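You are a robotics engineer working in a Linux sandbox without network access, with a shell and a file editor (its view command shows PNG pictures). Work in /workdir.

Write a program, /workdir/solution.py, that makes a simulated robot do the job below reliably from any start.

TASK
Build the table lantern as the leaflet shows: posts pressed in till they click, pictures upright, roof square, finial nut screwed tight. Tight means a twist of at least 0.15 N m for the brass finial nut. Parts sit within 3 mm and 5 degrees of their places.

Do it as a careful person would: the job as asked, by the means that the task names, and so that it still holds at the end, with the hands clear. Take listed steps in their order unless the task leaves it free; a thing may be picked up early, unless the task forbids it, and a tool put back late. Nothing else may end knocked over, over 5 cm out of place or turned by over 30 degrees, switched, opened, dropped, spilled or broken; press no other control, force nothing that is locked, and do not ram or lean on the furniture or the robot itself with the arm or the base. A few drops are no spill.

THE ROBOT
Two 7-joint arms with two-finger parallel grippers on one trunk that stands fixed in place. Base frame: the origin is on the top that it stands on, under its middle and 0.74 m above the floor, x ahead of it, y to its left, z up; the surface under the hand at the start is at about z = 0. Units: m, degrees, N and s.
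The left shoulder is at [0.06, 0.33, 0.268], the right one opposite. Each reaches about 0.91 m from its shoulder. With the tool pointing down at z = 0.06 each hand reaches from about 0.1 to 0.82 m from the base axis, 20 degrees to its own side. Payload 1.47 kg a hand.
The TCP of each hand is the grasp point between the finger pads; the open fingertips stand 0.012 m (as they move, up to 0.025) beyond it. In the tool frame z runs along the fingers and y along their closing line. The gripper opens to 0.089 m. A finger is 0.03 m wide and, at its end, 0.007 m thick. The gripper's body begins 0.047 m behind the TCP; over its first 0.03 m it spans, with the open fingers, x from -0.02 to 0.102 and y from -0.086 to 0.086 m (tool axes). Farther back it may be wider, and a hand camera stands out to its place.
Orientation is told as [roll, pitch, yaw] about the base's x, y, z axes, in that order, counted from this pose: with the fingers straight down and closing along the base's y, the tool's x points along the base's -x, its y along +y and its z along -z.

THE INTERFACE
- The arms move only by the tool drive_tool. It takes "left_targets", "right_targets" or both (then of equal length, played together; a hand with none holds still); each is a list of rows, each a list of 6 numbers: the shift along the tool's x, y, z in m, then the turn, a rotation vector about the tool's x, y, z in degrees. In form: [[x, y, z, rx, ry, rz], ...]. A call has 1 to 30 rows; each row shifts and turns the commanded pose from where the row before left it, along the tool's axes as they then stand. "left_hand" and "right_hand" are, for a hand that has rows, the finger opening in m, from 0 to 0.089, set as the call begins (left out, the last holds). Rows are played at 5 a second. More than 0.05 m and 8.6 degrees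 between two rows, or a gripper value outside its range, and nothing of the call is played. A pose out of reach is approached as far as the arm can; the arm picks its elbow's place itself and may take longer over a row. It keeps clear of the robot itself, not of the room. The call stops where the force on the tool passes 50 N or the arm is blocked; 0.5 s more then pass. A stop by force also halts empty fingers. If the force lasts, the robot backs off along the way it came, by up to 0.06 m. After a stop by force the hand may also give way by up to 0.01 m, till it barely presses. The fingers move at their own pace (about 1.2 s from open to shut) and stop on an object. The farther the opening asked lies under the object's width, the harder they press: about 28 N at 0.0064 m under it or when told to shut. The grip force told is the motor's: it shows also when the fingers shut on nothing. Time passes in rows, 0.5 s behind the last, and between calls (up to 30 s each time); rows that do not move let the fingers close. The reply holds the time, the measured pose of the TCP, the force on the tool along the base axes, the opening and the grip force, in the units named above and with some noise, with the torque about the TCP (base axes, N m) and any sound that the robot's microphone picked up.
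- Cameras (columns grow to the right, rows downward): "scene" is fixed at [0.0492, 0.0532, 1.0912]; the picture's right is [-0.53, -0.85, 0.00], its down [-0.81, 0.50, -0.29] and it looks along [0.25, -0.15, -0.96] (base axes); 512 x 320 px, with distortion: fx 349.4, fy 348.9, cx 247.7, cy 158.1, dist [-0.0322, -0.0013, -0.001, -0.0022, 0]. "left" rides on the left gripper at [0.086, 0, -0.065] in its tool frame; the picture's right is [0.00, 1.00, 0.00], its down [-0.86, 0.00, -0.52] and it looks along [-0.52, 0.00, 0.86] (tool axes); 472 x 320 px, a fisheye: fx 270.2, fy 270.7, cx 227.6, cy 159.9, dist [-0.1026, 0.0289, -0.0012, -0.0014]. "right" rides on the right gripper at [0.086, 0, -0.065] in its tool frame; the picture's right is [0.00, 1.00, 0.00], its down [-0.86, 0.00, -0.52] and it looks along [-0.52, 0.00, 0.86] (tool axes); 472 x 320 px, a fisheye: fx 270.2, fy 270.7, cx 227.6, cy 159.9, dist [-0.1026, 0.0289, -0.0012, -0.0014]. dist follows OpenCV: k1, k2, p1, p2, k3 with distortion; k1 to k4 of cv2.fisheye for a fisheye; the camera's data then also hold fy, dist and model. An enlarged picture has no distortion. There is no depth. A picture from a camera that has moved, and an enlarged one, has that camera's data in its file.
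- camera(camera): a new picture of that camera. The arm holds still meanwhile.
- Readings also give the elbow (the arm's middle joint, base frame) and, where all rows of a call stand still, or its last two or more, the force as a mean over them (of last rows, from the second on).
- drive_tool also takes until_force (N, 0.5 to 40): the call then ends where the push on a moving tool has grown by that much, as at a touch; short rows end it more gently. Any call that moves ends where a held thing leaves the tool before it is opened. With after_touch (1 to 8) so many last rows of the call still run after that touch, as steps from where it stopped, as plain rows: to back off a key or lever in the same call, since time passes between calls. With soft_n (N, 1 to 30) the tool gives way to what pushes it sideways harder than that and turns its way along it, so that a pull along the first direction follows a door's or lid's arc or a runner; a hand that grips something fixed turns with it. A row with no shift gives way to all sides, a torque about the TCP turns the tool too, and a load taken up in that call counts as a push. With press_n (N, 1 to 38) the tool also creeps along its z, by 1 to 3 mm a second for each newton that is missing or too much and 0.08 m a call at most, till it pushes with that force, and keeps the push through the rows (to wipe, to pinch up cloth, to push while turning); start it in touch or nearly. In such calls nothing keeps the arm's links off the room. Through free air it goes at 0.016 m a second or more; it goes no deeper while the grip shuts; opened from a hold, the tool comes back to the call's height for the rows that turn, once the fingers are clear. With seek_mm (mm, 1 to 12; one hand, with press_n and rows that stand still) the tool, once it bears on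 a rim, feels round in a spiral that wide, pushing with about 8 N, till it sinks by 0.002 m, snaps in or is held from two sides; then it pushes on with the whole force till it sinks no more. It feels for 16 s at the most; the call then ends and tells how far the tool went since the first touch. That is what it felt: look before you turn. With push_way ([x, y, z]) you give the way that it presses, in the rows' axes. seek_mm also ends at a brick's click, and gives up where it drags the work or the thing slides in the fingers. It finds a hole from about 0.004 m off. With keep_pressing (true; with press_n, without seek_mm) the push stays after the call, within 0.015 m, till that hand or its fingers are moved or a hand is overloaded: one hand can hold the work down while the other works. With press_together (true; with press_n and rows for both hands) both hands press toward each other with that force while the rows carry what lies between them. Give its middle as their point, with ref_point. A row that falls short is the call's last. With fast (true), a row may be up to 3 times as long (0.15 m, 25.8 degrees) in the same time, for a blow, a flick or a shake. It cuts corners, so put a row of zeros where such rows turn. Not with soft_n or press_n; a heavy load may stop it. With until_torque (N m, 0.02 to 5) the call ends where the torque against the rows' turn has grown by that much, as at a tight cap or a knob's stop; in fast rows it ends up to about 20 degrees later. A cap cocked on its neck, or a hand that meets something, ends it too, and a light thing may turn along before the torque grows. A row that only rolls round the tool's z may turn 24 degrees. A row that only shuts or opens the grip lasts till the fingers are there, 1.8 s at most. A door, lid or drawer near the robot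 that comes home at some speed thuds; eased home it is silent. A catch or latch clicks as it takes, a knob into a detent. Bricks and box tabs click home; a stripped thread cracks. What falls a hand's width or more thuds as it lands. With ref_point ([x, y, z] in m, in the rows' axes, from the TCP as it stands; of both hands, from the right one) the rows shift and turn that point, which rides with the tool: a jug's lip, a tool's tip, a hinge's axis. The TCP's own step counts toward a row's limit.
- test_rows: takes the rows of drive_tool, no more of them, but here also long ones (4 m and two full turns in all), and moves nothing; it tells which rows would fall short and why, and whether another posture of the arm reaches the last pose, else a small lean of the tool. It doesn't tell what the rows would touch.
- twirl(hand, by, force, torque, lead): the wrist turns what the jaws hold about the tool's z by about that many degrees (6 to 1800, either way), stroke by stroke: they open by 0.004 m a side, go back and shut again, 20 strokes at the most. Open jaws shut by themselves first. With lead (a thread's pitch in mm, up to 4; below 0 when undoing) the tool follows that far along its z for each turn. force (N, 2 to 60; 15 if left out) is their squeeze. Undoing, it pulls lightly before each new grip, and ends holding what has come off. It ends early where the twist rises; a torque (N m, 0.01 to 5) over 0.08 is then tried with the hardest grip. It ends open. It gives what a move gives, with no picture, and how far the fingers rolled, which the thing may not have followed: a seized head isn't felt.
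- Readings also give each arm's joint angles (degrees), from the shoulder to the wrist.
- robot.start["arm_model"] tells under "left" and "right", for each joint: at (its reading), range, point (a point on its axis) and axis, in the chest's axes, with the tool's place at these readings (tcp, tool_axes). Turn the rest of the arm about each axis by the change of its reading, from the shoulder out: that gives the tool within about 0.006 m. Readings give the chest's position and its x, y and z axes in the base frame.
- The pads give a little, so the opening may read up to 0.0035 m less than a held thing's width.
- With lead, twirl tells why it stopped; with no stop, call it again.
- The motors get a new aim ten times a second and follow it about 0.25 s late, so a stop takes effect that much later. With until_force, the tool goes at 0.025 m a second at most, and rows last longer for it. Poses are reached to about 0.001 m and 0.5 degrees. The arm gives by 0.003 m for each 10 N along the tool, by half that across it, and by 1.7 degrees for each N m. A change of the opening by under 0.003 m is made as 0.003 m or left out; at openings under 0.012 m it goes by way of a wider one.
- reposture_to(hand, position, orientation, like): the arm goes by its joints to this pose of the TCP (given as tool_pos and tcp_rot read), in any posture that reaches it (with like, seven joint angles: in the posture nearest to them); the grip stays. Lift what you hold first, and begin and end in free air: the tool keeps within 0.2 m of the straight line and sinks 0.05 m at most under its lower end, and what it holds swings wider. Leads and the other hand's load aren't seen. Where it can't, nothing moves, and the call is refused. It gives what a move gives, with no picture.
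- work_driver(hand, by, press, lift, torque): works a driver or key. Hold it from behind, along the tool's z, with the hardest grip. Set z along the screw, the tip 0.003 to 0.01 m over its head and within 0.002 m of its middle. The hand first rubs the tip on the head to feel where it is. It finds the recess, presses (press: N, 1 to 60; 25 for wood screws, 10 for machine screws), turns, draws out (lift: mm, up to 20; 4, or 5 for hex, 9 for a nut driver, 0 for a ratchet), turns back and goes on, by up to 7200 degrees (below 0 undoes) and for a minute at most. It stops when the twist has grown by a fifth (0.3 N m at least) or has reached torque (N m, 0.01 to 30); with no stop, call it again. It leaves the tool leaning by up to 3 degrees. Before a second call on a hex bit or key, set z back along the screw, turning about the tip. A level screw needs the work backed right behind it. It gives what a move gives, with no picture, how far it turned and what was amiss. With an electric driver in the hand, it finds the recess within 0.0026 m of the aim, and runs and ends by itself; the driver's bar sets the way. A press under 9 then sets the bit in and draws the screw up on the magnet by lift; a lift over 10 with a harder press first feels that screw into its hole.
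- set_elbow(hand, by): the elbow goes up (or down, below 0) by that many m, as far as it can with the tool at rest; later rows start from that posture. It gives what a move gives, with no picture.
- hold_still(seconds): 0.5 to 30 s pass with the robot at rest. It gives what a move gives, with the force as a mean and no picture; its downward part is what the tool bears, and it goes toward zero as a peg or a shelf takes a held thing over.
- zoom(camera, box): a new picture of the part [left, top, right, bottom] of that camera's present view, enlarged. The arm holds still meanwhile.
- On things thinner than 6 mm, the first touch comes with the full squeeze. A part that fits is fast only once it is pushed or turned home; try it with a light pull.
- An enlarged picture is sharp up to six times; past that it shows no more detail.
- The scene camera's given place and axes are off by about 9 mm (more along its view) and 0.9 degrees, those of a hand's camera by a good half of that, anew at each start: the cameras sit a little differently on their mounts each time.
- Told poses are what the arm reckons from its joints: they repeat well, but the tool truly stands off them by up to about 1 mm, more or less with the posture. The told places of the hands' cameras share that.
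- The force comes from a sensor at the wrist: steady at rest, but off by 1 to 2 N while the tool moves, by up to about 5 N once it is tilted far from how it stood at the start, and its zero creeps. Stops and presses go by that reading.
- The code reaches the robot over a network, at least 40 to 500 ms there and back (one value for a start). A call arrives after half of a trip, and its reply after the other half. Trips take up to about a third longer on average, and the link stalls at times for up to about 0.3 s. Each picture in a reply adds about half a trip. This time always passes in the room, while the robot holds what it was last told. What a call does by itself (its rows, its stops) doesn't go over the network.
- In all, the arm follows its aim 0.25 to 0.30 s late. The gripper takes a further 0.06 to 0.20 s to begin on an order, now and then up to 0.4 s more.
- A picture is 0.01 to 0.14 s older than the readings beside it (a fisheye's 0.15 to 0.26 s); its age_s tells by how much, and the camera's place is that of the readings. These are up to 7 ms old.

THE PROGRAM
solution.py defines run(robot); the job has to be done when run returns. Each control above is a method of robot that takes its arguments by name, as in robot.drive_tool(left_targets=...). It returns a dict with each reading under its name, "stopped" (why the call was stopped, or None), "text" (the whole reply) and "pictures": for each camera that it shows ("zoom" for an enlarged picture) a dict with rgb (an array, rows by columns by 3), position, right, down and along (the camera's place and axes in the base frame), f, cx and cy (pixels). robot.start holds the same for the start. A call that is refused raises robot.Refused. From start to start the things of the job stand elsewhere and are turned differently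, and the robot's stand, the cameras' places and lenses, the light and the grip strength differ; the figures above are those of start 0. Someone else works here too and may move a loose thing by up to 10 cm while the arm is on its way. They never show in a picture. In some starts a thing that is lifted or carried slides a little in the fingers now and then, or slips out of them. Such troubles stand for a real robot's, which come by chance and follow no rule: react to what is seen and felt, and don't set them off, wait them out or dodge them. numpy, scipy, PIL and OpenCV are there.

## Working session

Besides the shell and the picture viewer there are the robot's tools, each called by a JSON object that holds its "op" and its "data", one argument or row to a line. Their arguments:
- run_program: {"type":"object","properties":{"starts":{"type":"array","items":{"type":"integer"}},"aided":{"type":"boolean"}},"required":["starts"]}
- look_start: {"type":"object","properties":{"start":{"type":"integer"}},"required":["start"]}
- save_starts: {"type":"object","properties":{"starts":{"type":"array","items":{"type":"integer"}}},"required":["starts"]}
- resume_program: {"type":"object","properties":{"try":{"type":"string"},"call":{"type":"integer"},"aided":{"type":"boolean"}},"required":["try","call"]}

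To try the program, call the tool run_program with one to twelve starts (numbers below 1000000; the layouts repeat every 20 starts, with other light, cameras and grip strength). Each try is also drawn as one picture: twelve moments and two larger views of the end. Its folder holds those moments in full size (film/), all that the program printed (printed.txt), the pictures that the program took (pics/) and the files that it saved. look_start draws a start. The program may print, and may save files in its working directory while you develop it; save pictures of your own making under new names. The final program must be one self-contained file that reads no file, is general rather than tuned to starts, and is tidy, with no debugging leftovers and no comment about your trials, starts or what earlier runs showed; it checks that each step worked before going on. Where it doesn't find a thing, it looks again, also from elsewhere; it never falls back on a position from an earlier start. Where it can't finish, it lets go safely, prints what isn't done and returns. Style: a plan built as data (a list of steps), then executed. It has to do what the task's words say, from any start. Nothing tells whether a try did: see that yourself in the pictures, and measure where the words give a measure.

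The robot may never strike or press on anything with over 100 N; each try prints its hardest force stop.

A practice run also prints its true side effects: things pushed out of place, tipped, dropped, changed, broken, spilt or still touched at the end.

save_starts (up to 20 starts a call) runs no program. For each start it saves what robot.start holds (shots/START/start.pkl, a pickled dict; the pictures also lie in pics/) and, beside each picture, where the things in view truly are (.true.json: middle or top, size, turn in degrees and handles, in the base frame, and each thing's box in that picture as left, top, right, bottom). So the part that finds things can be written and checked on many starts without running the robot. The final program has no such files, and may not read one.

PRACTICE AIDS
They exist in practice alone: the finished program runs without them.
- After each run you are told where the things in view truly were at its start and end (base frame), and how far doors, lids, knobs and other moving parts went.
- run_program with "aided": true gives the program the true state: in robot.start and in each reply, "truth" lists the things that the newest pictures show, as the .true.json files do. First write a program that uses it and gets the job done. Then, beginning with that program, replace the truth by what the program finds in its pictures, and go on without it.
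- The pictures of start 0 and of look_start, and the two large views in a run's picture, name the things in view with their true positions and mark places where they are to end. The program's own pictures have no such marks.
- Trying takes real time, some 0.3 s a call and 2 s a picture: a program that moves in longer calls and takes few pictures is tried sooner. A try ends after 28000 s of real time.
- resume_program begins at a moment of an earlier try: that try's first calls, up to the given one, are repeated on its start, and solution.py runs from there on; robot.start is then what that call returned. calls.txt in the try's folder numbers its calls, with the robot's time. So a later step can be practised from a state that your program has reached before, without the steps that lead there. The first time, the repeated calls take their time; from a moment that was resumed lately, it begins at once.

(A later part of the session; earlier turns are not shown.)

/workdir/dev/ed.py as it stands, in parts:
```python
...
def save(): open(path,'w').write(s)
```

{"op": "run_program", "data": {
  "starts": [1016,1017,1018,1019,1020,1021,1022,1023]
}}

```text
start 1016: the program ran to its end; ended at 768 s after 313 calls; force stops 0; side effects: none; picture: runs/051_start1016/film.png
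truly, at the start (base frame, m): lantern base middle [0.333, -0.142, 0.015], turned 87.0 degrees; painted panel middle [0.335, -0.292, 0.076], turned -91.0 degrees; painted panel middle [0.379, -0.293, 0.076], turned -91.0 degrees; painted panel middle [0.427, -0.294, 0.076], turned -91.0 degrees; painted panel middle [0.475, -0.295, 0.076], turned -91.0 degrees; brass candle socket middle [0.473, -0.048, 0.017], turned 127.0 degrees; battery candle middle [0.522, 0.209, 0.04], turned 125.0 degrees; lantern top frame middle [0.268, -0.511, 0.036], turned 154.0 degrees; lantern roof middle [0.535, -0.476, 0.022], turned -104.0 degrees; lantern post middle [0.334, 0.236, 0.092], turned -65.0 degrees; lantern post middle [0.355, 0.19, 0.092], turned -65.0 degrees; lantern post middle [0.376, 0.145, 0.092], turned -65.0 degrees; lantern post middle [0.396, 0.1, 0.092], turned -65.0 degrees; brass finial nut middle [0.487, 0.028, 0.015], turned -24.0 degrees; post holder middle [0.365, 0.168, 0.011], turned -65.0 degrees; panel holder middle [0.405, -0.293, 0.015], turned -91.0 degrees
truly, at the end (base frame, m): lantern base middle [0.332, -0.142, 0.015], turned 87.0 degrees; painted panel middle [0.335, -0.092, 0.1], turned -3.0 degrees; painted panel middle [0.383, -0.145, 0.1], turned -93.0 degrees; painted panel middle [0.283, -0.14, 0.1], turned -93.0 degrees; painted panel middle [0.33, -0.192, 0.1], turned 178.0 degrees; brass candle socket middle [0.332, -0.142, 0.031], turned 124.0 degrees; battery candle middle [0.333, -0.143, 0.059], turned 92.0 degrees; lantern top frame middle [0.332, -0.142, 0.206], turned -93.0 degrees; lantern roof middle [0.332, -0.143, 0.208], turned -3.0 degrees; lantern post middle [0.385, -0.095, 0.1], turned -3.0 degrees; lantern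 post middle [0.38, -0.195, 0.1], turned -93.0 degrees; lantern post middle [0.28, -0.189, 0.1], turned -93.0 degrees; lantern post middle [0.285, -0.09, 0.1], turned -93.0 degrees; brass finial nut middle [0.332, -0.142, 0.245], turned -45.0 degrees
The lantern is built.

start 1017: the program ran to its end; ended at 808 s after 313 calls; force stops 0; side effects: none; picture: runs/051_start1017/film.png
truly, at the start (base frame, m): lantern base middle [0.242, -0.244, 0.015], turned 180.0 degrees; painted panel middle [0.28, -0.39, 0.076], turned -90.0 degrees; painted panel middle [0.324, -0.39, 0.076], turned -90.0 degrees; painted panel middle [0.372, -0.39, 0.076], turned -90.0 degrees; painted panel middle [0.42, -0.39, 0.076], turned -90.0 degrees; brass candle socket middle [0.292, -0.079, 0.017], turned 23.0 degrees; battery candle middle [0.262, 0.013, 0.04], turned -139.0 degrees; lantern top frame middle [0.123, -0.484, 0.036], turned -62.0 degrees; lantern roof middle [0.432, -0.632, 0.022], turned 143.0 degrees; lantern post middle [0.454, 0.077, 0.092], turned -84.0 degrees; lantern post middle [0.46, 0.027, 0.092], turned -84.0 degrees; lantern post middle [0.465, -0.023, 0.092], turned -84.0 degrees; lantern post middle [0.471, -0.072, 0.092], turned -84.0 degrees; brass finial nut middle [0.406, -0.174, 0.015], turned 116.0 degrees; post holder middle [0.462, 0.002, 0.011], turned -84.0 degrees; leaflet middle [0.631, -0.184, 0.133], turned -89.0 degrees
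truly, at the end (base frame, m): lantern base middle [0.241, -0.244, 0.015], turned 180.0 degrees; painted panel middle [0.242, -0.195, 0.1], turned 0.0 degrees; painted panel middle [0.192, -0.244, 0.1], turned 89.0 degrees; painted panel middle [0.24, -0.295, 0.1], turned 180.0 degrees; painted panel middle [0.292, -0.244, 0.1], turned -90.0 degrees; brass candle socket middle [0.242, -0.244, 0.031], turned -7.0 degrees; battery candle middle [0.242, -0.244, 0.059], turned -170.0 degrees; lantern top frame middle [0.241, -0.244, 0.206], turned -180.0 degrees; lantern roof middle [0.242, -0.245, 0.208], turned -90.0 degrees; lantern post middle [0.291, -0.295, 0.1], turned 179.0 degrees; lantern post middle [0.191, -0.294, 0.1], turned 179.0 degrees; lantern post middle [0.192, -0.194, 0.1], turned -91.0 degrees; lantern post middle [0.292, -0.195, 0.1], turned -90.0 degrees; brass finial nut middle [0.241, -0.244, 0.245], turned 98.0 degrees; red tape gun middle [0.284, 0.784, 0.029], turned 10.0 degrees; panel holder middle [0.35, -0.39, 0.015], turned -90.0 degrees
The lantern is built.

start 1018: the program ran to its end; ended at 729 s after 309 calls; force stops 0; side effects: none; picture: runs/051_start1018/film.png
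truly, at the start (base frame, m): lantern base middle [0.321, -0.126, 0.015], turned 98.0 degrees; painted panel middle [0.28, -0.29, 0.076], turned -90.0 degrees; painted panel middle [0.324, -0.29, 0.076], turned -90.0 degrees; painted panel middle [0.372, -0.29, 0.076], turned -90.0 degrees; painted panel middle [0.42, -0.29, 0.076], turned -90.0 degrees; brass candle socket middle [0.516, 0.229, 0.017], turned 120.0 degrees; battery candle middle [0.221, 0.005, 0.04], turned 142.0 degrees; lantern top frame middle [0.248, -0.471, 0.036], turned 65.0 degrees; lantern roof middle [0.526, -0.555, 0.022], turned -82.0 degrees; lantern post middle [0.374, 0.226, 0.092], turned -77.0 degrees; lantern post middle [0.385, 0.177, 0.092], turned -77.0 degrees; lantern post middle [0.396, 0.129, 0.092], turned -77.0 degrees; lantern post middle [0.407, 0.08, 0.092], turned -77.0 degrees; brass finial nut middle [0.28, 0.105, 0.015], turned -81.0 degrees; post holder middle [0.39, 0.153, 0.011], turned -77.0 degrees; panel holder middle [0.35, -0.29, 0.015], turned -90.0 degrees
truly, at the end (base frame, m): lantern base middle [0.321, -0.126, 0.015], turned 98.0 degrees; painted panel middle [0.273, -0.133, 0.1], turned -82.0 degrees; painted panel middle [0.315, -0.076, 0.1], turned 9.0 degrees; painted panel middle [0.329, -0.175, 0.1], turned -171.0 degrees; painted panel middle [0.371, -0.118, 0.1], turned -82.0 degrees; brass candle socket middle [0.322, -0.125, 0.031], turned 93.0 degrees; battery candle middle [0.322, -0.125, 0.059], turned 31.0 degrees; lantern top frame middle [0.321, -0.126, 0.206], turned -171.0 degrees; lantern roof middle [0.322, -0.125, 0.208], turned 9.0 degrees; lantern post middle [0.265, -0.083, 0.1], turned -171.0 degrees; lantern post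 middle [0.364, -0.069, 0.1], turned -172.0 degrees; lantern post middle [0.378, -0.168, 0.1], turned -82.0 degrees; lantern post middle [0.279, -0.182, 0.1], turned -82.0 degrees; brass finial nut middle [0.321, -0.126, 0.245], turned -139.0 degrees
The lantern is built.

start 1019: the program ran to its end; ended at 749 s after 303 calls; force stops 0; side effects: none; picture: runs/051_start1019/film.png
truly, at the start (base frame, m): lantern base middle [0.361, -0.115, 0.015], turned -21.0 degrees; painted panel middle [0.2, -0.326, 0.076], turned -89.0 degrees; painted panel middle [0.244, -0.325, 0.076], turned -89.0 degrees; painted panel middle [0.292, -0.325, 0.076], turned -89.0 degrees; painted panel middle [0.34, -0.324, 0.076], turned -89.0 degrees; brass candle socket middle [0.152, -0.045, 0.017], turned 165.0 degrees; battery candle middle [0.298, 0.156, 0.04], turned -105.0 degrees; lantern top frame middle [0.214, -0.532, 0.036], turned 96.0 degrees; lantern roof middle [0.519, -0.39, 0.022], turned 95.0 degrees; lantern post middle [0.425, 0.226, 0.092], turned -92.0 degrees; lantern post middle [0.423, 0.176, 0.092], turned -92.0 degrees; lantern post middle [0.421, 0.126, 0.092], turned -92.0 degrees; lantern post middle [0.419, 0.076, 0.092], turned -92.0 degrees; brass finial nut middle [0.328, 0.09, 0.015], turned 175.0 degrees; post holder middle [0.422, 0.151, 0.011], turned -92.0 degrees; leaflet middle [0.614, -0.039, 0.133], turned -85.0 degrees
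truly, at the end (base frame, m): lantern base middle [0.361, -0.115, 0.015], turned -21.0 degrees; painted panel middle [0.379, -0.068, 0.1], turned -21.0 degrees; painted panel middle [0.408, -0.133, 0.1], turned -111.0 degrees; painted panel middle [0.344, -0.162, 0.1], turned -21.0 degrees; painted panel middle [0.315, -0.097, 0.1], turned -111.0 degrees; brass candle socket middle [0.361, -0.114, 0.031], turned 54.0 degrees; battery candle middle [0.361, -0.114, 0.059], turned -126.0 degrees; lantern top frame middle [0.361, -0.115, 0.206], turned 160.0 degrees; lantern roof middle [0.361, -0.115, 0.208], turned 160.0 degrees; lantern post middle [0.426, -0.087, 0.1], turned -21.0 degrees; lantern post middle [0.39, -0.18, 0.1], turned -111.0 degrees; lantern post middle [0.297, -0.144, 0.1], turned -21.0 degrees; lantern post middle [0.332, -0.051, 0.1], turned -111.0 degrees; brass finial nut middle [0.361, -0.115, 0.245], turned 135.0 degrees; panel holder middle [0.27, -0.325, 0.015], turned -89.0 degrees
The lantern is built.

start 1020: the program ran to its end; ended at 764 s after 311 calls; force stops 0; side effects: none; picture: runs/051_start1020/film.png
truly, at the start (base frame, m): lantern base middle [0.31, -0.115, 0.015], turned -53.0 degrees; painted panel middle [0.257, -0.303, 0.076], turned -92.0 degrees; painted panel middle [0.301, -0.304, 0.076], turned -92.0 degrees; painted panel middle [0.349, -0.306, 0.076], turned -92.0 degrees; painted panel middle [0.397, -0.307, 0.076], turned -92.0 degrees; brass candle socket middle [0.498, -0.036, 0.017], turned 4.0 degrees; battery candle middle [0.488, 0.114, 0.04], turned -23.0 degrees; lantern top frame middle [0.193, -0.49, 0.036], turned -171.0 degrees; lantern roof middle [0.457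, -0.538, 0.022], turned -109.0 degrees; lantern post middle [0.37, 0.244, 0.092], turned -79.0 degrees; lantern post middle [0.379, 0.195, 0.092], turned -79.0 degrees; lantern post middle [0.389, 0.146, 0.092], turned -79.0 degrees; lantern post middle [0.399, 0.097, 0.092], turned -79.0 degrees; brass finial nut middle [0.212, 0.21, 0.015], turned -138.0 degrees; post holder middle [0.384, 0.171, 0.011], turned -79.0 degrees; panel holder middle [0.327, -0.305, 0.015], turned -92.0 degrees
truly, at the end (base frame, m): lantern base middle [0.31, -0.115, 0.015], turned -52.0 degrees; painted panel middle [0.28, -0.075, 0.1], turned -142.0 degrees; painted panel middle [0.271, -0.145, 0.1], turned -52.0 degrees; painted panel middle [0.342, -0.154, 0.1], turned -142.0 degrees; painted panel middle [0.35, -0.083, 0.1], turned -52.0 degrees; brass candle socket middle [0.31, -0.115, 0.031], turned -4.0 degrees; battery candle middle [0.311, -0.115, 0.059], turned -16.0 degrees; lantern top frame middle [0.31, -0.115, 0.206], turned -52.0 degrees; lantern roof middle [0.31, -0.115, 0.208], turned -52.0 degrees; lantern post middle [0.319, -0.045, 0.1], turned -143.0 degrees; lantern post middle [0.24, -0.106, 0.1], turned -142.0 degrees; lantern post middle [0.381, -0.124, 0.1], turned -142.0 degrees; lantern post middle [0.301, -0.185, 0.1], turned -142.0 degrees; brass finial nut middle [0.31, -0.115, 0.245], turned -180.0 degrees
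The lantern is built.

start 1021: the program ran to its end; ended at 948 s after 387 calls; force stops 0; side effects: none; picture: runs/051_start1021/film.png
truly, at the start (base frame, m): lantern base middle [0.414, -0.15, 0.015], turned 124.0 degrees; painted panel middle [0.238, -0.329, 0.076], turned -90.0 degrees; painted panel middle [0.282, -0.329, 0.076], turned -90.0 degrees; painted panel middle [0.33, -0.329, 0.076], turned -90.0 degrees; painted panel middle [0.378, -0.329, 0.076], turned -90.0 degrees; brass candle socket middle [0.243, -0.222, 0.017], turned -66.0 degrees; battery candle middle [0.503, 0.024, 0.04], turned -121.0 degrees; lantern top frame middle [0.338, -0.557, 0.036], turned -175.0 degrees; lantern roof middle [0.545, -0.512, 0.022], turned 51.0 degrees; lantern post middle [0.4, 0.19, 0.092], turned -102.0 degrees; lantern post middle [0.39, 0.141, 0.092], turned -102.0 degrees; lantern post middle [0.38, 0.092, 0.092], turned -102.0 degrees; lantern post middle [0.37, 0.043, 0.092], turned -102.0 degrees; brass finial nut middle [0.142, -0.082, 0.015], turned -127.0 degrees; post holder middle [0.385, 0.116, 0.011], turned -102.0 degrees; panel holder middle [0.308, -0.329, 0.015], turned -90.0 degrees
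truly, at the end (base frame, m): lantern base middle [0.415, -0.149, 0.015], turned 124.0 degrees; painted panel middle [0.387, -0.108, 0.1], turned -146.0 degrees; painted panel middle [0.374, -0.178, 0.1], turned -56.0 degrees; painted panel middle [0.457, -0.122, 0.1], turned -56.0 degrees; painted panel middle [0.443, -0.191, 0.1], turned 34.0 degrees; lantern top frame middle [0.414, -0.15, 0.206], turned -146.0 degrees; lantern roof middle [0.414, -0.151, 0.208], turned 124.0 degrees; lantern post middle [0.345, -0.136, 0.1], turned 124.0 degrees; lantern post middle [0.428, -0.08, 0.1], turned -146.0 degrees; lantern post middle [0.484, -0.163, 0.1], turned -146.0 degrees; lantern post middle [0.401, -0.219, 0.1], turned -146.0 degrees; brass finial nut middle [0.414, -0.15, 0.245], turned 173.0 degrees; red tape gun middle [0.284, 0.834, 0.029], turned 10.0 degrees; panel holder middle [0.308, -0.329, 0.015], turned -90.0 degrees
socket: the fingers did not close on the socket
roof: the right hand lost its load
The lantern is built.

start 1022: the program ran to its end; ended at 804 s after 305 calls; force stops 0; side effects: none; picture: runs/051_start1022/film.png
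truly, at the start (base frame, m): lantern base middle [0.343, -0.06, 0.015], turned -86.0 degrees; painted panel middle [0.227, -0.251, 0.076], turned -96.0 degrees; painted panel middle [0.271, -0.256, 0.076], turned -96.0 degrees; painted panel middle [0.319, -0.261, 0.076], turned -96.0 degrees; painted panel middle [0.367, -0.266, 0.076], turned -96.0 degrees; brass candle socket middle [0.127, 0.18, 0.017], turned -43.0 degrees; battery candle middle [0.442, -0.193, 0.04], turned -90.0 degrees; lantern top frame middle [0.249, -0.447, 0.036], turned 160.0 degrees; lantern roof middle [0.565, -0.435, 0.022], turned -126.0 degrees; lantern post middle [0.423, 0.258, 0.092], turned -61.0 degrees; lantern post middle [0.447, 0.214, 0.092], turned -61.0 degrees; lantern post middle [0.472, 0.171, 0.092], turned -61.0 degrees; lantern post middle [0.497, 0.127, 0.092], turned -61.0 degrees; brass finial nut middle [0.428, 0.378, 0.015], turned -27.0 degrees; panel holder middle [0.297, -0.258, 0.015], turned -96.0 degrees; post holder middle [0.46, 0.192, 0.011], turned -61.0 degrees
truly, at the end (base frame, m): lantern base middle [0.343, -0.06, 0.015], turned -86.0 degrees; painted panel middle [0.294, -0.064, 0.1], turned -86.0 degrees; painted panel middle [0.339, -0.01, 0.1], turned 4.0 degrees; painted panel middle [0.346, -0.11, 0.1], turned -176.0 degrees; painted panel middle [0.393, -0.057, 0.1], turned -86.0 degrees; brass candle socket middle [0.343, -0.06, 0.031], turned -23.0 degrees; battery candle middle [0.343, -0.06, 0.059], turned -65.0 degrees; lantern top frame middle [0.343, -0.06, 0.206], turned -85.0 degrees; lantern roof middle [0.343, -0.061, 0.208], turned -86.0 degrees; lantern post middle [0.29, -0.014, 0.1], turned 95.0 degrees; lantern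 post middle [0.389, -0.007, 0.1], turned 4.0 degrees; lantern post middle [0.396, -0.106, 0.1], turned -85.0 degrees; lantern post middle [0.297, -0.114, 0.1], turned -85.0 degrees; brass finial nut middle [0.343, -0.06, 0.245], turned -101.0 degrees
The lantern is built.

start 1023: the program ran to its end; ended at 856 s after 307 calls; force stops 0; side effects: none; picture: runs/051_start1023/film.png
truly, at the start (base frame, m): lantern base middle [0.284, -0.016, 0.015], turned -130.0 degrees; painted panel middle [0.231, -0.211, 0.076], turned -90.0 degrees; painted panel middle [0.275, -0.211, 0.076], turned -90.0 degrees; painted panel middle [0.323, -0.211, 0.076], turned -90.0 degrees; painted panel middle [0.371, -0.211, 0.076], turned -90.0 degrees; brass candle socket middle [0.38, 0.204, 0.017], turned 70.0 degrees; battery candle middle [0.304, 0.338, 0.04], turned -99.0 degrees; lantern top frame middle [0.297, -0.44, 0.036], turned 104.0 degrees; lantern roof middle [0.603, -0.381, 0.022], turned 5.0 degrees; lantern post middle [0.496, 0.263, 0.092], turned -100.0 degrees; lantern post middle [0.487, 0.214, 0.092], turned -100.0 degrees; lantern post middle [0.479, 0.165, 0.092], turned -100.0 degrees; lantern post middle [0.47, 0.116, 0.092], turned -100.0 degrees; brass finial nut middle [0.123, 0.125, 0.015], turned 123.0 degrees; leaflet middle [0.654, 0.0, 0.133], turned -90.0 degrees; panel holder middle [0.301, -0.211, 0.015], turned -90.0 degrees
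truly, at the end (base frame, m): lantern base middle [0.285, -0.016, 0.015], turned -129.0 degrees; painted panel middle [0.316, 0.023, 0.1], turned -39.0 degrees; painted panel middle [0.247, 0.016, 0.1], turned -129.0 degrees; painted panel middle [0.323, -0.047, 0.1], turned -129.0 degrees; painted panel middle [0.253, -0.054, 0.1], turned -40.0 degrees; brass candle socket middle [0.285, -0.017, 0.031], turned 46.0 degrees; battery candle middle [0.286, -0.017, 0.059], turned -153.0 degrees; lantern top frame middle [0.285, -0.016, 0.206], turned 141.0 degrees; lantern roof middle [0.285, -0.015, 0.208], turned 50.0 degrees; lantern post middle [0.214, -0.023, 0.1], turned -129.0 degrees; lantern post middle [0.278, 0.054, 0.1], turned -39.0 degrees; lantern post middle [0.355, -0.009, 0.1], turned -39.0 degrees; lantern post middle [0.291, -0.087, 0.1], turned -129.0 degrees; brass finial nut middle [0.285, -0.016, 0.245], turned 109.0 degrees
The lantern is built.
```

View /workdir/runs/051_start1021/film.png

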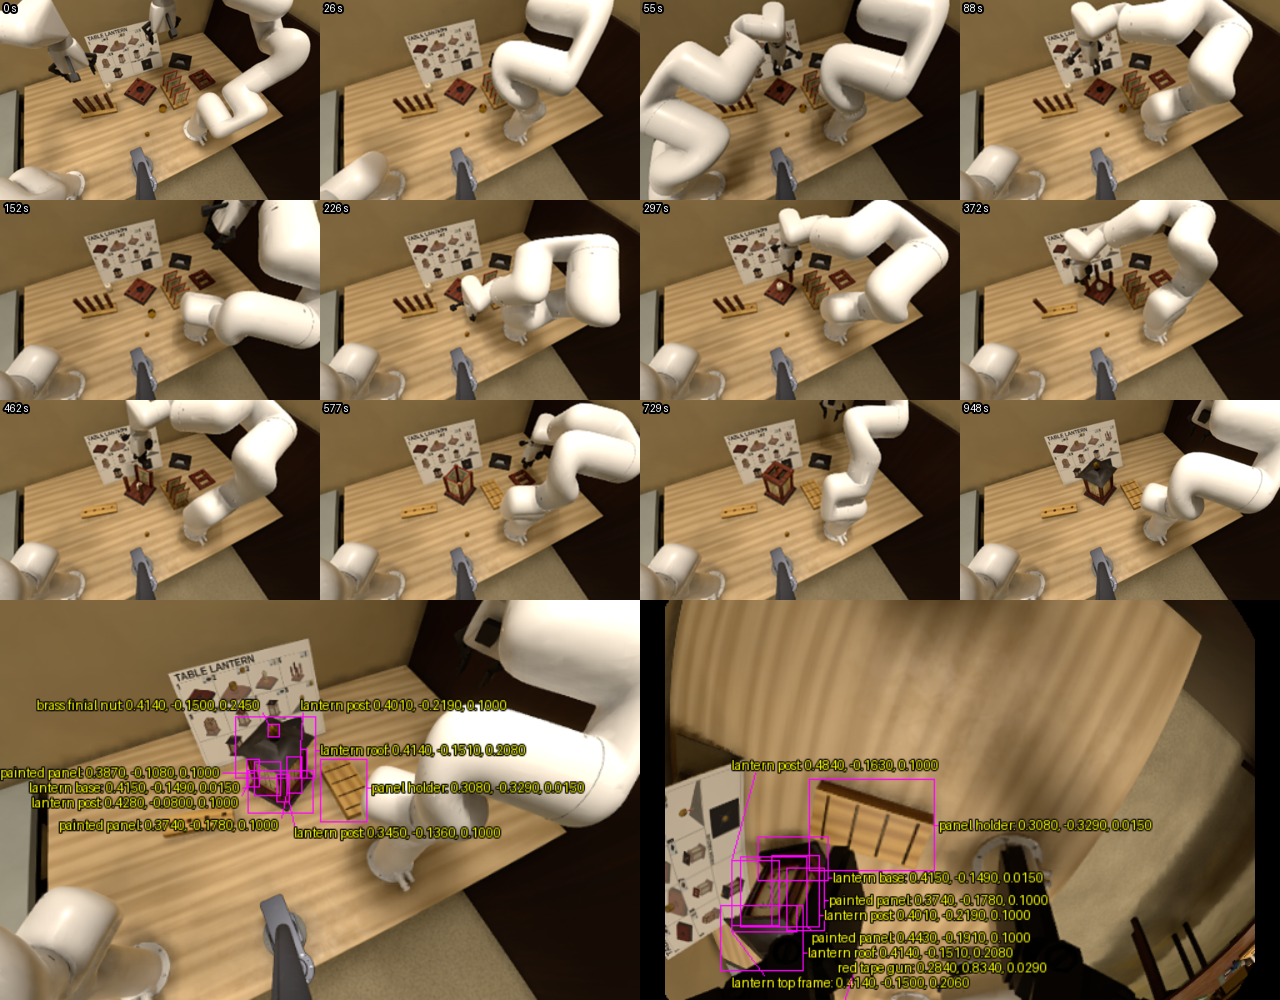

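```bash
cd /workdir/runs/051_start1021 && ls . film | head -50; ls pics | wc -l; cat printed.txt; ls pics | grep png | tail -70
```

```text
.:
calls.txt
film
film.png
pics
printed.txt
solution.py

film:
00_0s.png
01_26s.png
02_55s.png
03_88s.png
04_152s.png
05_226s.png
06_297s.png
07_372s.png
08_462s.png
09_577s.png
10_729s.png
11_948s.png
186
socket: the fingers did not close on the socket
roof: the right hand lost its load
The lantern is built.
098_left.png
101_left.png
104_left.png
110_zoom.png
118_zoom.png
119_zoom.png
126_zoom.png
132_zoom.png
140_zoom.png
141_zoom.png
147_zoom.png
153_zoom.png
161_zoom.png
162_zoom.png
163_zoom.png
173_zoom.png
180_zoom.png
181_zoom.png
182_zoom.png
191_zoom.png
199_zoom.png
200_zoom.png
201_zoom.png
212_zoom.png
221_zoom.png
222_zoom.png
223_zoom.png
234_zoom.png
236_zoom.png
244_zoom.png
245_zoom.png
253_zoom.png
256_zoom.png
258_zoom.png
265_zoom.png
266_zoom.png
274_zoom.png
277_zoom.png
279_zoom.png
287_zoom.png
288_zoom.png
295_zoom.png
299_zoom.png
301_zoom.png
309_zoom.png
310_zoom.png
317_zoom.png
321_zoom.png
329_zoom.png
330_zoom.png
337_zoom.png
341_zoom.png
353_right.png
356_right.png
359_right.png
363_right.png
367_left.png
370_left.png
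373_left.png
376_left.png
381_zoom.png
384_zoom.png
387_zoom.png
392_zoom.png
400_zoom.png
401_zoom.png
408_zoom.png
413_zoom.png
420_zoom.png
421_zoom.png
```

```bash
cd /workdir/runs/051_start1021 && grep -n "" calls.txt | sed -n 285,365p | cut -c1-200; python3 - <<'E'
from PIL import Image, ImageDraw
names=['126_zoom','147_zoom','153_zoom','299_zoom','301_zoom','321_zoom','329_zoom','330_zoom','337_zoom','341_zoom','353_right','381_zoom','387_zoom','392_zoom','413_zoom','421_zoom']
W,H=400,300
im=Image.new('RGB',(W*4,H*4))
for i,n in enumerate(names):
    p=Image.open(f'pics/{n}.png').convert('RGB'); p.thumbnail((W,H))
    im.paste(p,((i%4)*W,(i//4)*H)); ImageDraw.Draw(im).text(((i%4)*W+3,(i//4)*H+3),n,fill=(255,255,0))
im.save('/tmp/m1021.png')
E
```

```text
285:285 580.8 s drive_tool
286:286 583.9 s drive_tool
287:287 585.7 s drive_tool
288:288 587.2 s drive_tool
289:289 587.4 s test_rows
290:290 592.3 s drive_tool
291:291 593.6 s drive_tool
292:292 593.8 s zoom
293:293 594.5 s zoom
294:294 596.2 s drive_tool
295:295 598.0 s drive_tool
296:296 600.0 s drive_tool
297:297 601.5 s drive_tool
298:298 603.2 s drive_tool
299:299 605.3 s drive_tool
300:300 605.5 s zoom
301:301 606.1 s test_rows
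302:302 610.9 s drive_tool
303:303 611.1 s zoom
304:304 614.0 s drive_tool
305:305 615.6 s drive_tool
306:306 617.5 s drive_tool
307:307 619.0 s drive_tool
308:308 619.3 s test_rows
309:309 620.7 s drive_tool
310:310 622.8 s hold_still
311:311 626.5 s drive_tool
312:312 626.7 s test_rows
313:313 633.6 s drive_tool
314:314 634.9 s drive_tool
315:315 635.0 s camera
316:316 635.3 s test_rows
317:317 639.4 s drive_tool
318:318 639.5 s camera
319:319 639.8 s test_rows
320:320 643.0 s drive_tool
321:321 643.2 s camera
322:322 643.4 s test_rows
323:323 646.5 s drive_tool
324:324 646.7 s camera
325:325 648.5 s drive_tool
326:326 648.8 s test_rows
327:327 654.5 s drive_tool
328:328 654.7 s camera
329:329 655.0 s test_rows
330:330 658.3 s drive_tool
331:331 658.5 s camera
332:332 658.7 s test_rows
333:333 663.3 s drive_tool
334:334 663.5 s camera
335:335 663.7 s test_rows
336:336 666.7 s drive_tool
337:337 666.9 s camera
338:338 689.6 s drive_tool
339:339 689.8 s test_rows
340:340 694.5 s drive_tool
341:341 694.7 s zoom
342:342 695.0 s test_rows
343:343 698.5 s drive_tool
344:344 698.7 s zoom
345:345 699.0 s test_rows
346:346 702.5 s drive_tool
347:347 702.7 s zoom
348:348 729.1 s drive_tool
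349:349 729.4 s test_rows
350:350 734.5 s drive_tool
351:351 734.7 s zoom
352:352 738.0 s drive_tool
353:353 739.6 s drive_tool
354:354 741.3 s drive_tool
355:355 742.9 s drive_tool
356:356 743.2 s test_rows
357:357 748.3 s drive_tool
358:358 749.7 s drive_tool
359:359 749.8 s zoom
360:360 750.5 s zoom
361:361 752.6 s drive_tool
362:362 754.0 s drive_tool
363:363 757.6 s drive_tool
364:364 759.3 s drive_tool
365:365 760.8 s drive_tool
```

View /tmp/m1021.png

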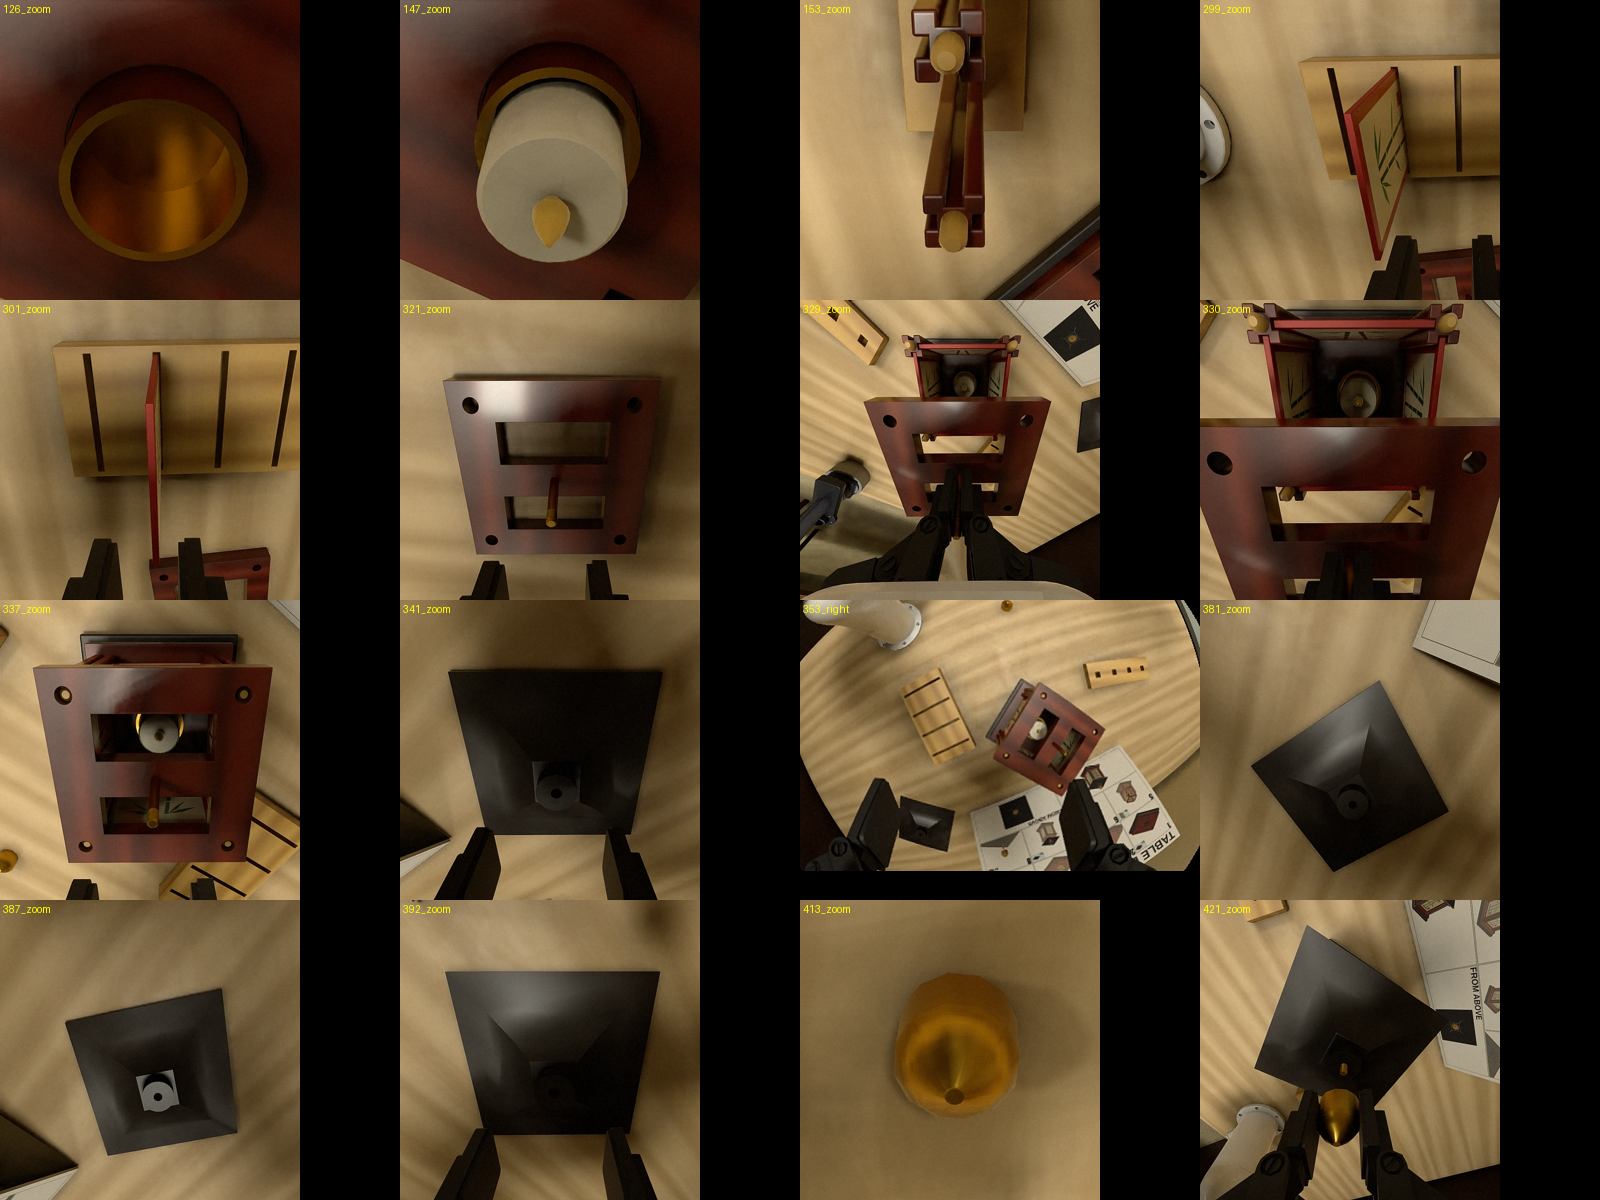

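{"op": "run_program", "data": {
  "starts": [1024,1025,1026,1027]
}}

```text
start 1024: the program ran to its end; ended at 731 s after 310 calls; force stops 0; side effects: none; picture: runs/052_start1024/film.png
truly, at the start (base frame, m): lantern base middle [0.221, -0.143, 0.015], turned 86.0 degrees; painted panel middle [0.279, -0.298, 0.076], turned -89.0 degrees; painted panel middle [0.323, -0.297, 0.076], turned -89.0 degrees; painted panel middle [0.371, -0.296, 0.076], turned -89.0 degrees; painted panel middle [0.419, -0.295, 0.076], turned -89.0 degrees; brass candle socket middle [0.407, 0.002, 0.017], turned 75.0 degrees; battery candle middle [0.176, 0.155, 0.04], turned 156.0 degrees; lantern top frame middle [0.329, -0.454, 0.036], turned -64.0 degrees; lantern roof middle [0.586, -0.539, 0.022], turned 150.0 degrees; lantern post middle [0.338, 0.224, 0.092], turned -71.0 degrees; lantern post middle [0.354, 0.177, 0.092], turned -71.0 degrees; lantern post middle [0.371, 0.13, 0.092], turned -71.0 degrees; lantern post middle [0.387, 0.082, 0.092], turned -71.0 degrees; brass finial nut middle [0.478, -0.045, 0.015], turned -167.0 degrees; panel holder middle [0.349, -0.296, 0.015], turned -89.0 degrees; leaflet middle [0.651, -0.205, 0.133], turned -90.0 degrees
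truly, at the end (base frame, m): lantern base middle [0.221, -0.143, 0.015], turned 86.0 degrees; painted panel middle [0.217, -0.193, 0.1], turned -4.0 degrees; painted panel middle [0.171, -0.139, 0.1], turned -94.0 degrees; painted panel middle [0.271, -0.146, 0.1], turned 86.0 degrees; painted panel middle [0.225, -0.092, 0.1], turned -4.0 degrees; brass candle socket middle [0.222, -0.143, 0.031], turned 161.0 degrees; battery candle middle [0.222, -0.144, 0.059], turned -179.0 degrees; lantern top frame middle [0.221, -0.143, 0.206], turned 87.0 degrees; lantern roof middle [0.22, -0.143, 0.208], turned -93.0 degrees; lantern post middle [0.274, -0.096, 0.1], turned -4.0 degrees; lantern post middle [0.267, -0.196, 0.1], turned -94.0 degrees; lantern post middle [0.168, -0.189, 0.1], turned -4.0 degrees; lantern post middle [0.175, -0.089, 0.1], turned -94.0 degrees; brass finial nut middle [0.221, -0.143, 0.245], turned -171.0 degrees
The lantern is built.

start 1025: the program ran to its end; ended at 742 s after 308 calls; force stops 0; side effects: none; picture: runs/052_start1025/film.png
truly, at the start (base frame, m): lantern base middle [0.257, -0.114, 0.015], turned -179.0 degrees; painted panel middle [0.359, -0.289, 0.076], turned -83.0 degrees; painted panel middle [0.403, -0.284, 0.076], turned -83.0 degrees; painted panel middle [0.45, -0.278, 0.076], turned -83.0 degrees; painted panel middle [0.498, -0.271, 0.076], turned -83.0 degrees; brass candle socket middle [0.459, -0.013, 0.017], turned 112.0 degrees; battery candle middle [0.351, 0.303, 0.04], turned 64.0 degrees; lantern top frame middle [0.178, -0.466, 0.036], turned 4.0 degrees; lantern roof middle [0.437, -0.54, 0.022], turned 134.0 degrees; lantern post middle [0.281, 0.155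, 0.092], turned -56.0 degrees; lantern post middle [0.309, 0.114, 0.092], turned -56.0 degrees; lantern post middle [0.337, 0.072, 0.092], turned -56.0 degrees; lantern post middle [0.365, 0.031, 0.092], turned -56.0 degrees; brass finial nut middle [0.452, 0.214, 0.015], turned -115.0 degrees; leaflet middle [0.648, -0.127, 0.133], turned -90.0 degrees; panel holder middle [0.429, -0.28, 0.015], turned -83.0 degrees
truly, at the end (base frame, m): lantern base middle [0.257, -0.114, 0.015], turned -179.0 degrees; painted panel middle [0.256, -0.063, 0.1], turned 1.0 degrees; painted panel middle [0.208, -0.115, 0.1], turned 91.0 degrees; painted panel middle [0.258, -0.163, 0.1], turned 1.0 degrees; painted panel middle [0.308, -0.113, 0.1], turned -89.0 degrees; brass candle socket middle [0.257, -0.114, 0.031], turned 114.0 degrees; battery candle middle [0.258, -0.114, 0.059], turned 66.0 degrees; lantern top frame middle [0.257, -0.114, 0.206], turned 91.0 degrees; lantern roof middle [0.257, -0.114, 0.208], turned -178.0 degrees; lantern post middle [0.307, -0.063, 0.1], turned -89.0 degrees; lantern post middle [0.207, -0.064, 0.1], turned -89.0 degrees; lantern post middle [0.308, -0.163, 0.1], turned -179.0 degrees; lantern post middle [0.208, -0.164, 0.1], turned 1.0 degrees; brass finial nut middle [0.257, -0.114, 0.245], turned -175.0 degrees
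The lantern is built.

start 1026: the program ran to its end; ended at 912 s after 344 calls; force stops 0; side effects: none; picture: runs/052_start1026/film.png
truly, at the start (base frame, m): lantern base middle [0.271, -0.053, 0.015], turned 136.0 degrees; painted panel middle [0.188, -0.253, 0.076], turned -82.0 degrees; painted panel middle [0.232, -0.247, 0.076], turned -82.0 degrees; painted panel middle [0.279, -0.24, 0.076], turned -82.0 degrees; painted panel middle [0.327, -0.233, 0.076], turned -82.0 degrees; brass candle socket middle [0.513, 0.253, 0.017], turned -6.0 degrees; battery candle middle [0.296, 0.092, 0.04], turned 105.0 degrees; lantern top frame middle [0.326, -0.456, 0.036], turned 74.0 degrees; lantern roof middle [0.546, -0.442, 0.022], turned -108.0 degrees; lantern post middle [0.43, 0.245, 0.092], turned -90.0 degrees; lantern post middle [0.43, 0.195, 0.092], turned -90.0 degrees; lantern post middle [0.43, 0.145, 0.092], turned -90.0 degrees; lantern post middle [0.43, 0.095, 0.092], turned -90.0 degrees; brass finial nut middle [0.292, 0.209, 0.015], turned -143.0 degrees; leaflet middle [0.623, -0.06, 0.133], turned -93.0 degrees; post holder middle [0.43, 0.17, 0.011], turned -90.0 degrees
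truly, at the end (base frame, m): lantern base middle [0.272, -0.053, 0.015], turned 137.0 degrees; painted panel middle [0.238, -0.089, 0.1], turned -43.0 degrees; painted panel middle [0.236, -0.018, 0.1], turned -133.0 degrees; painted panel middle [0.309, -0.087, 0.1], turned 47.0 degrees; painted panel middle [0.306, -0.017, 0.1], turned -43.0 degrees; brass candle socket middle [0.272, -0.054, 0.031], turned 131.0 degrees; battery candle middle [0.273, -0.053, 0.059], turned 91.0 degrees; lantern top frame middle [0.272, -0.053, 0.206], turned -133.0 degrees; lantern roof middle [0.271, -0.053, 0.208], turned -43.0 degrees; lantern post middle [0.27, 0.018, 0.1], turned -134.0 degrees; lantern post middle [0.201, -0.055, 0.1], turned -134.0 degrees; lantern post middle [0.274, -0.124, 0.1], turned -133.0 degrees; lantern post middle [0.343, -0.051, 0.1], turned -44.0 degrees; brass finial nut middle [0.272, -0.053, 0.245], turned 154.0 degrees
socket: the fingers did not close on the socket
The lantern is built.

start 1027: the program ran to its end; ended at 717 s after 307 calls; force stops 0; side effects: none; picture: runs/052_start1027/film.png
truly, at the start (base frame, m): lantern base middle [0.19, -0.06, 0.015], turned 54.0 degrees; painted panel middle [0.203, -0.312, 0.076], turned -91.0 degrees; painted panel middle [0.247, -0.313, 0.076], turned -91.0 degrees; painted panel middle [0.295, -0.314, 0.076], turned -91.0 degrees; painted panel middle [0.343, -0.315, 0.076], turned -91.0 degrees; brass candle socket middle [0.136, 0.238, 0.017], turned 9.0 degrees; battery candle middle [0.257, 0.179, 0.04], turned 30.0 degrees; lantern top frame middle [0.206, -0.513, 0.036], turned 28.0 degrees; lantern roof middle [0.419, -0.506, 0.022], turned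 34.0 degrees; lantern post middle [0.36, 0.24, 0.092], turned -101.0 degrees; lantern post middle [0.351, 0.191, 0.092], turned -101.0 degrees; lantern post middle [0.341, 0.142, 0.092], turned -101.0 degrees; lantern post middle [0.332, 0.093, 0.092], turned -101.0 degrees; brass finial nut middle [0.425, -0.006, 0.015], turned -96.0 degrees; post holder middle [0.346, 0.167, 0.011], turned -101.0 degrees; panel holder middle [0.273, -0.313, 0.015], turned -91.0 degrees
truly, at the end (base frame, m): lantern base middle [0.19, -0.061, 0.015], turned 54.0 degrees; painted panel middle [0.16, -0.1, 0.1], turned -37.0 degrees; painted panel middle [0.149, -0.031, 0.1], turned -126.0 degrees; painted panel middle [0.23, -0.09, 0.1], turned -126.0 degrees; painted panel middle [0.219, -0.02, 0.1], turned -36.0 degrees; brass candle socket middle [0.189, -0.06, 0.031], turned 29.0 degrees; battery candle middle [0.189, -0.061, 0.059], turned 9.0 degrees; lantern top frame middle [0.19, -0.061, 0.206], turned 144.0 degrees; lantern roof middle [0.19, -0.061, 0.208], turned 144.0 degrees; lantern post middle [0.179, 0.009, 0.1], turned -126.0 degrees; lantern post middle [0.12, -0.071, 0.1], turned -126.0 degrees; lantern post middle [0.26, -0.05, 0.1], turned -126.0 degrees; lantern post middle [0.2, -0.131, 0.1], turned -126.0 degrees; brass finial nut middle [0.19, -0.061, 0.245], turned -90.0 degrees
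The lantern is built.
```

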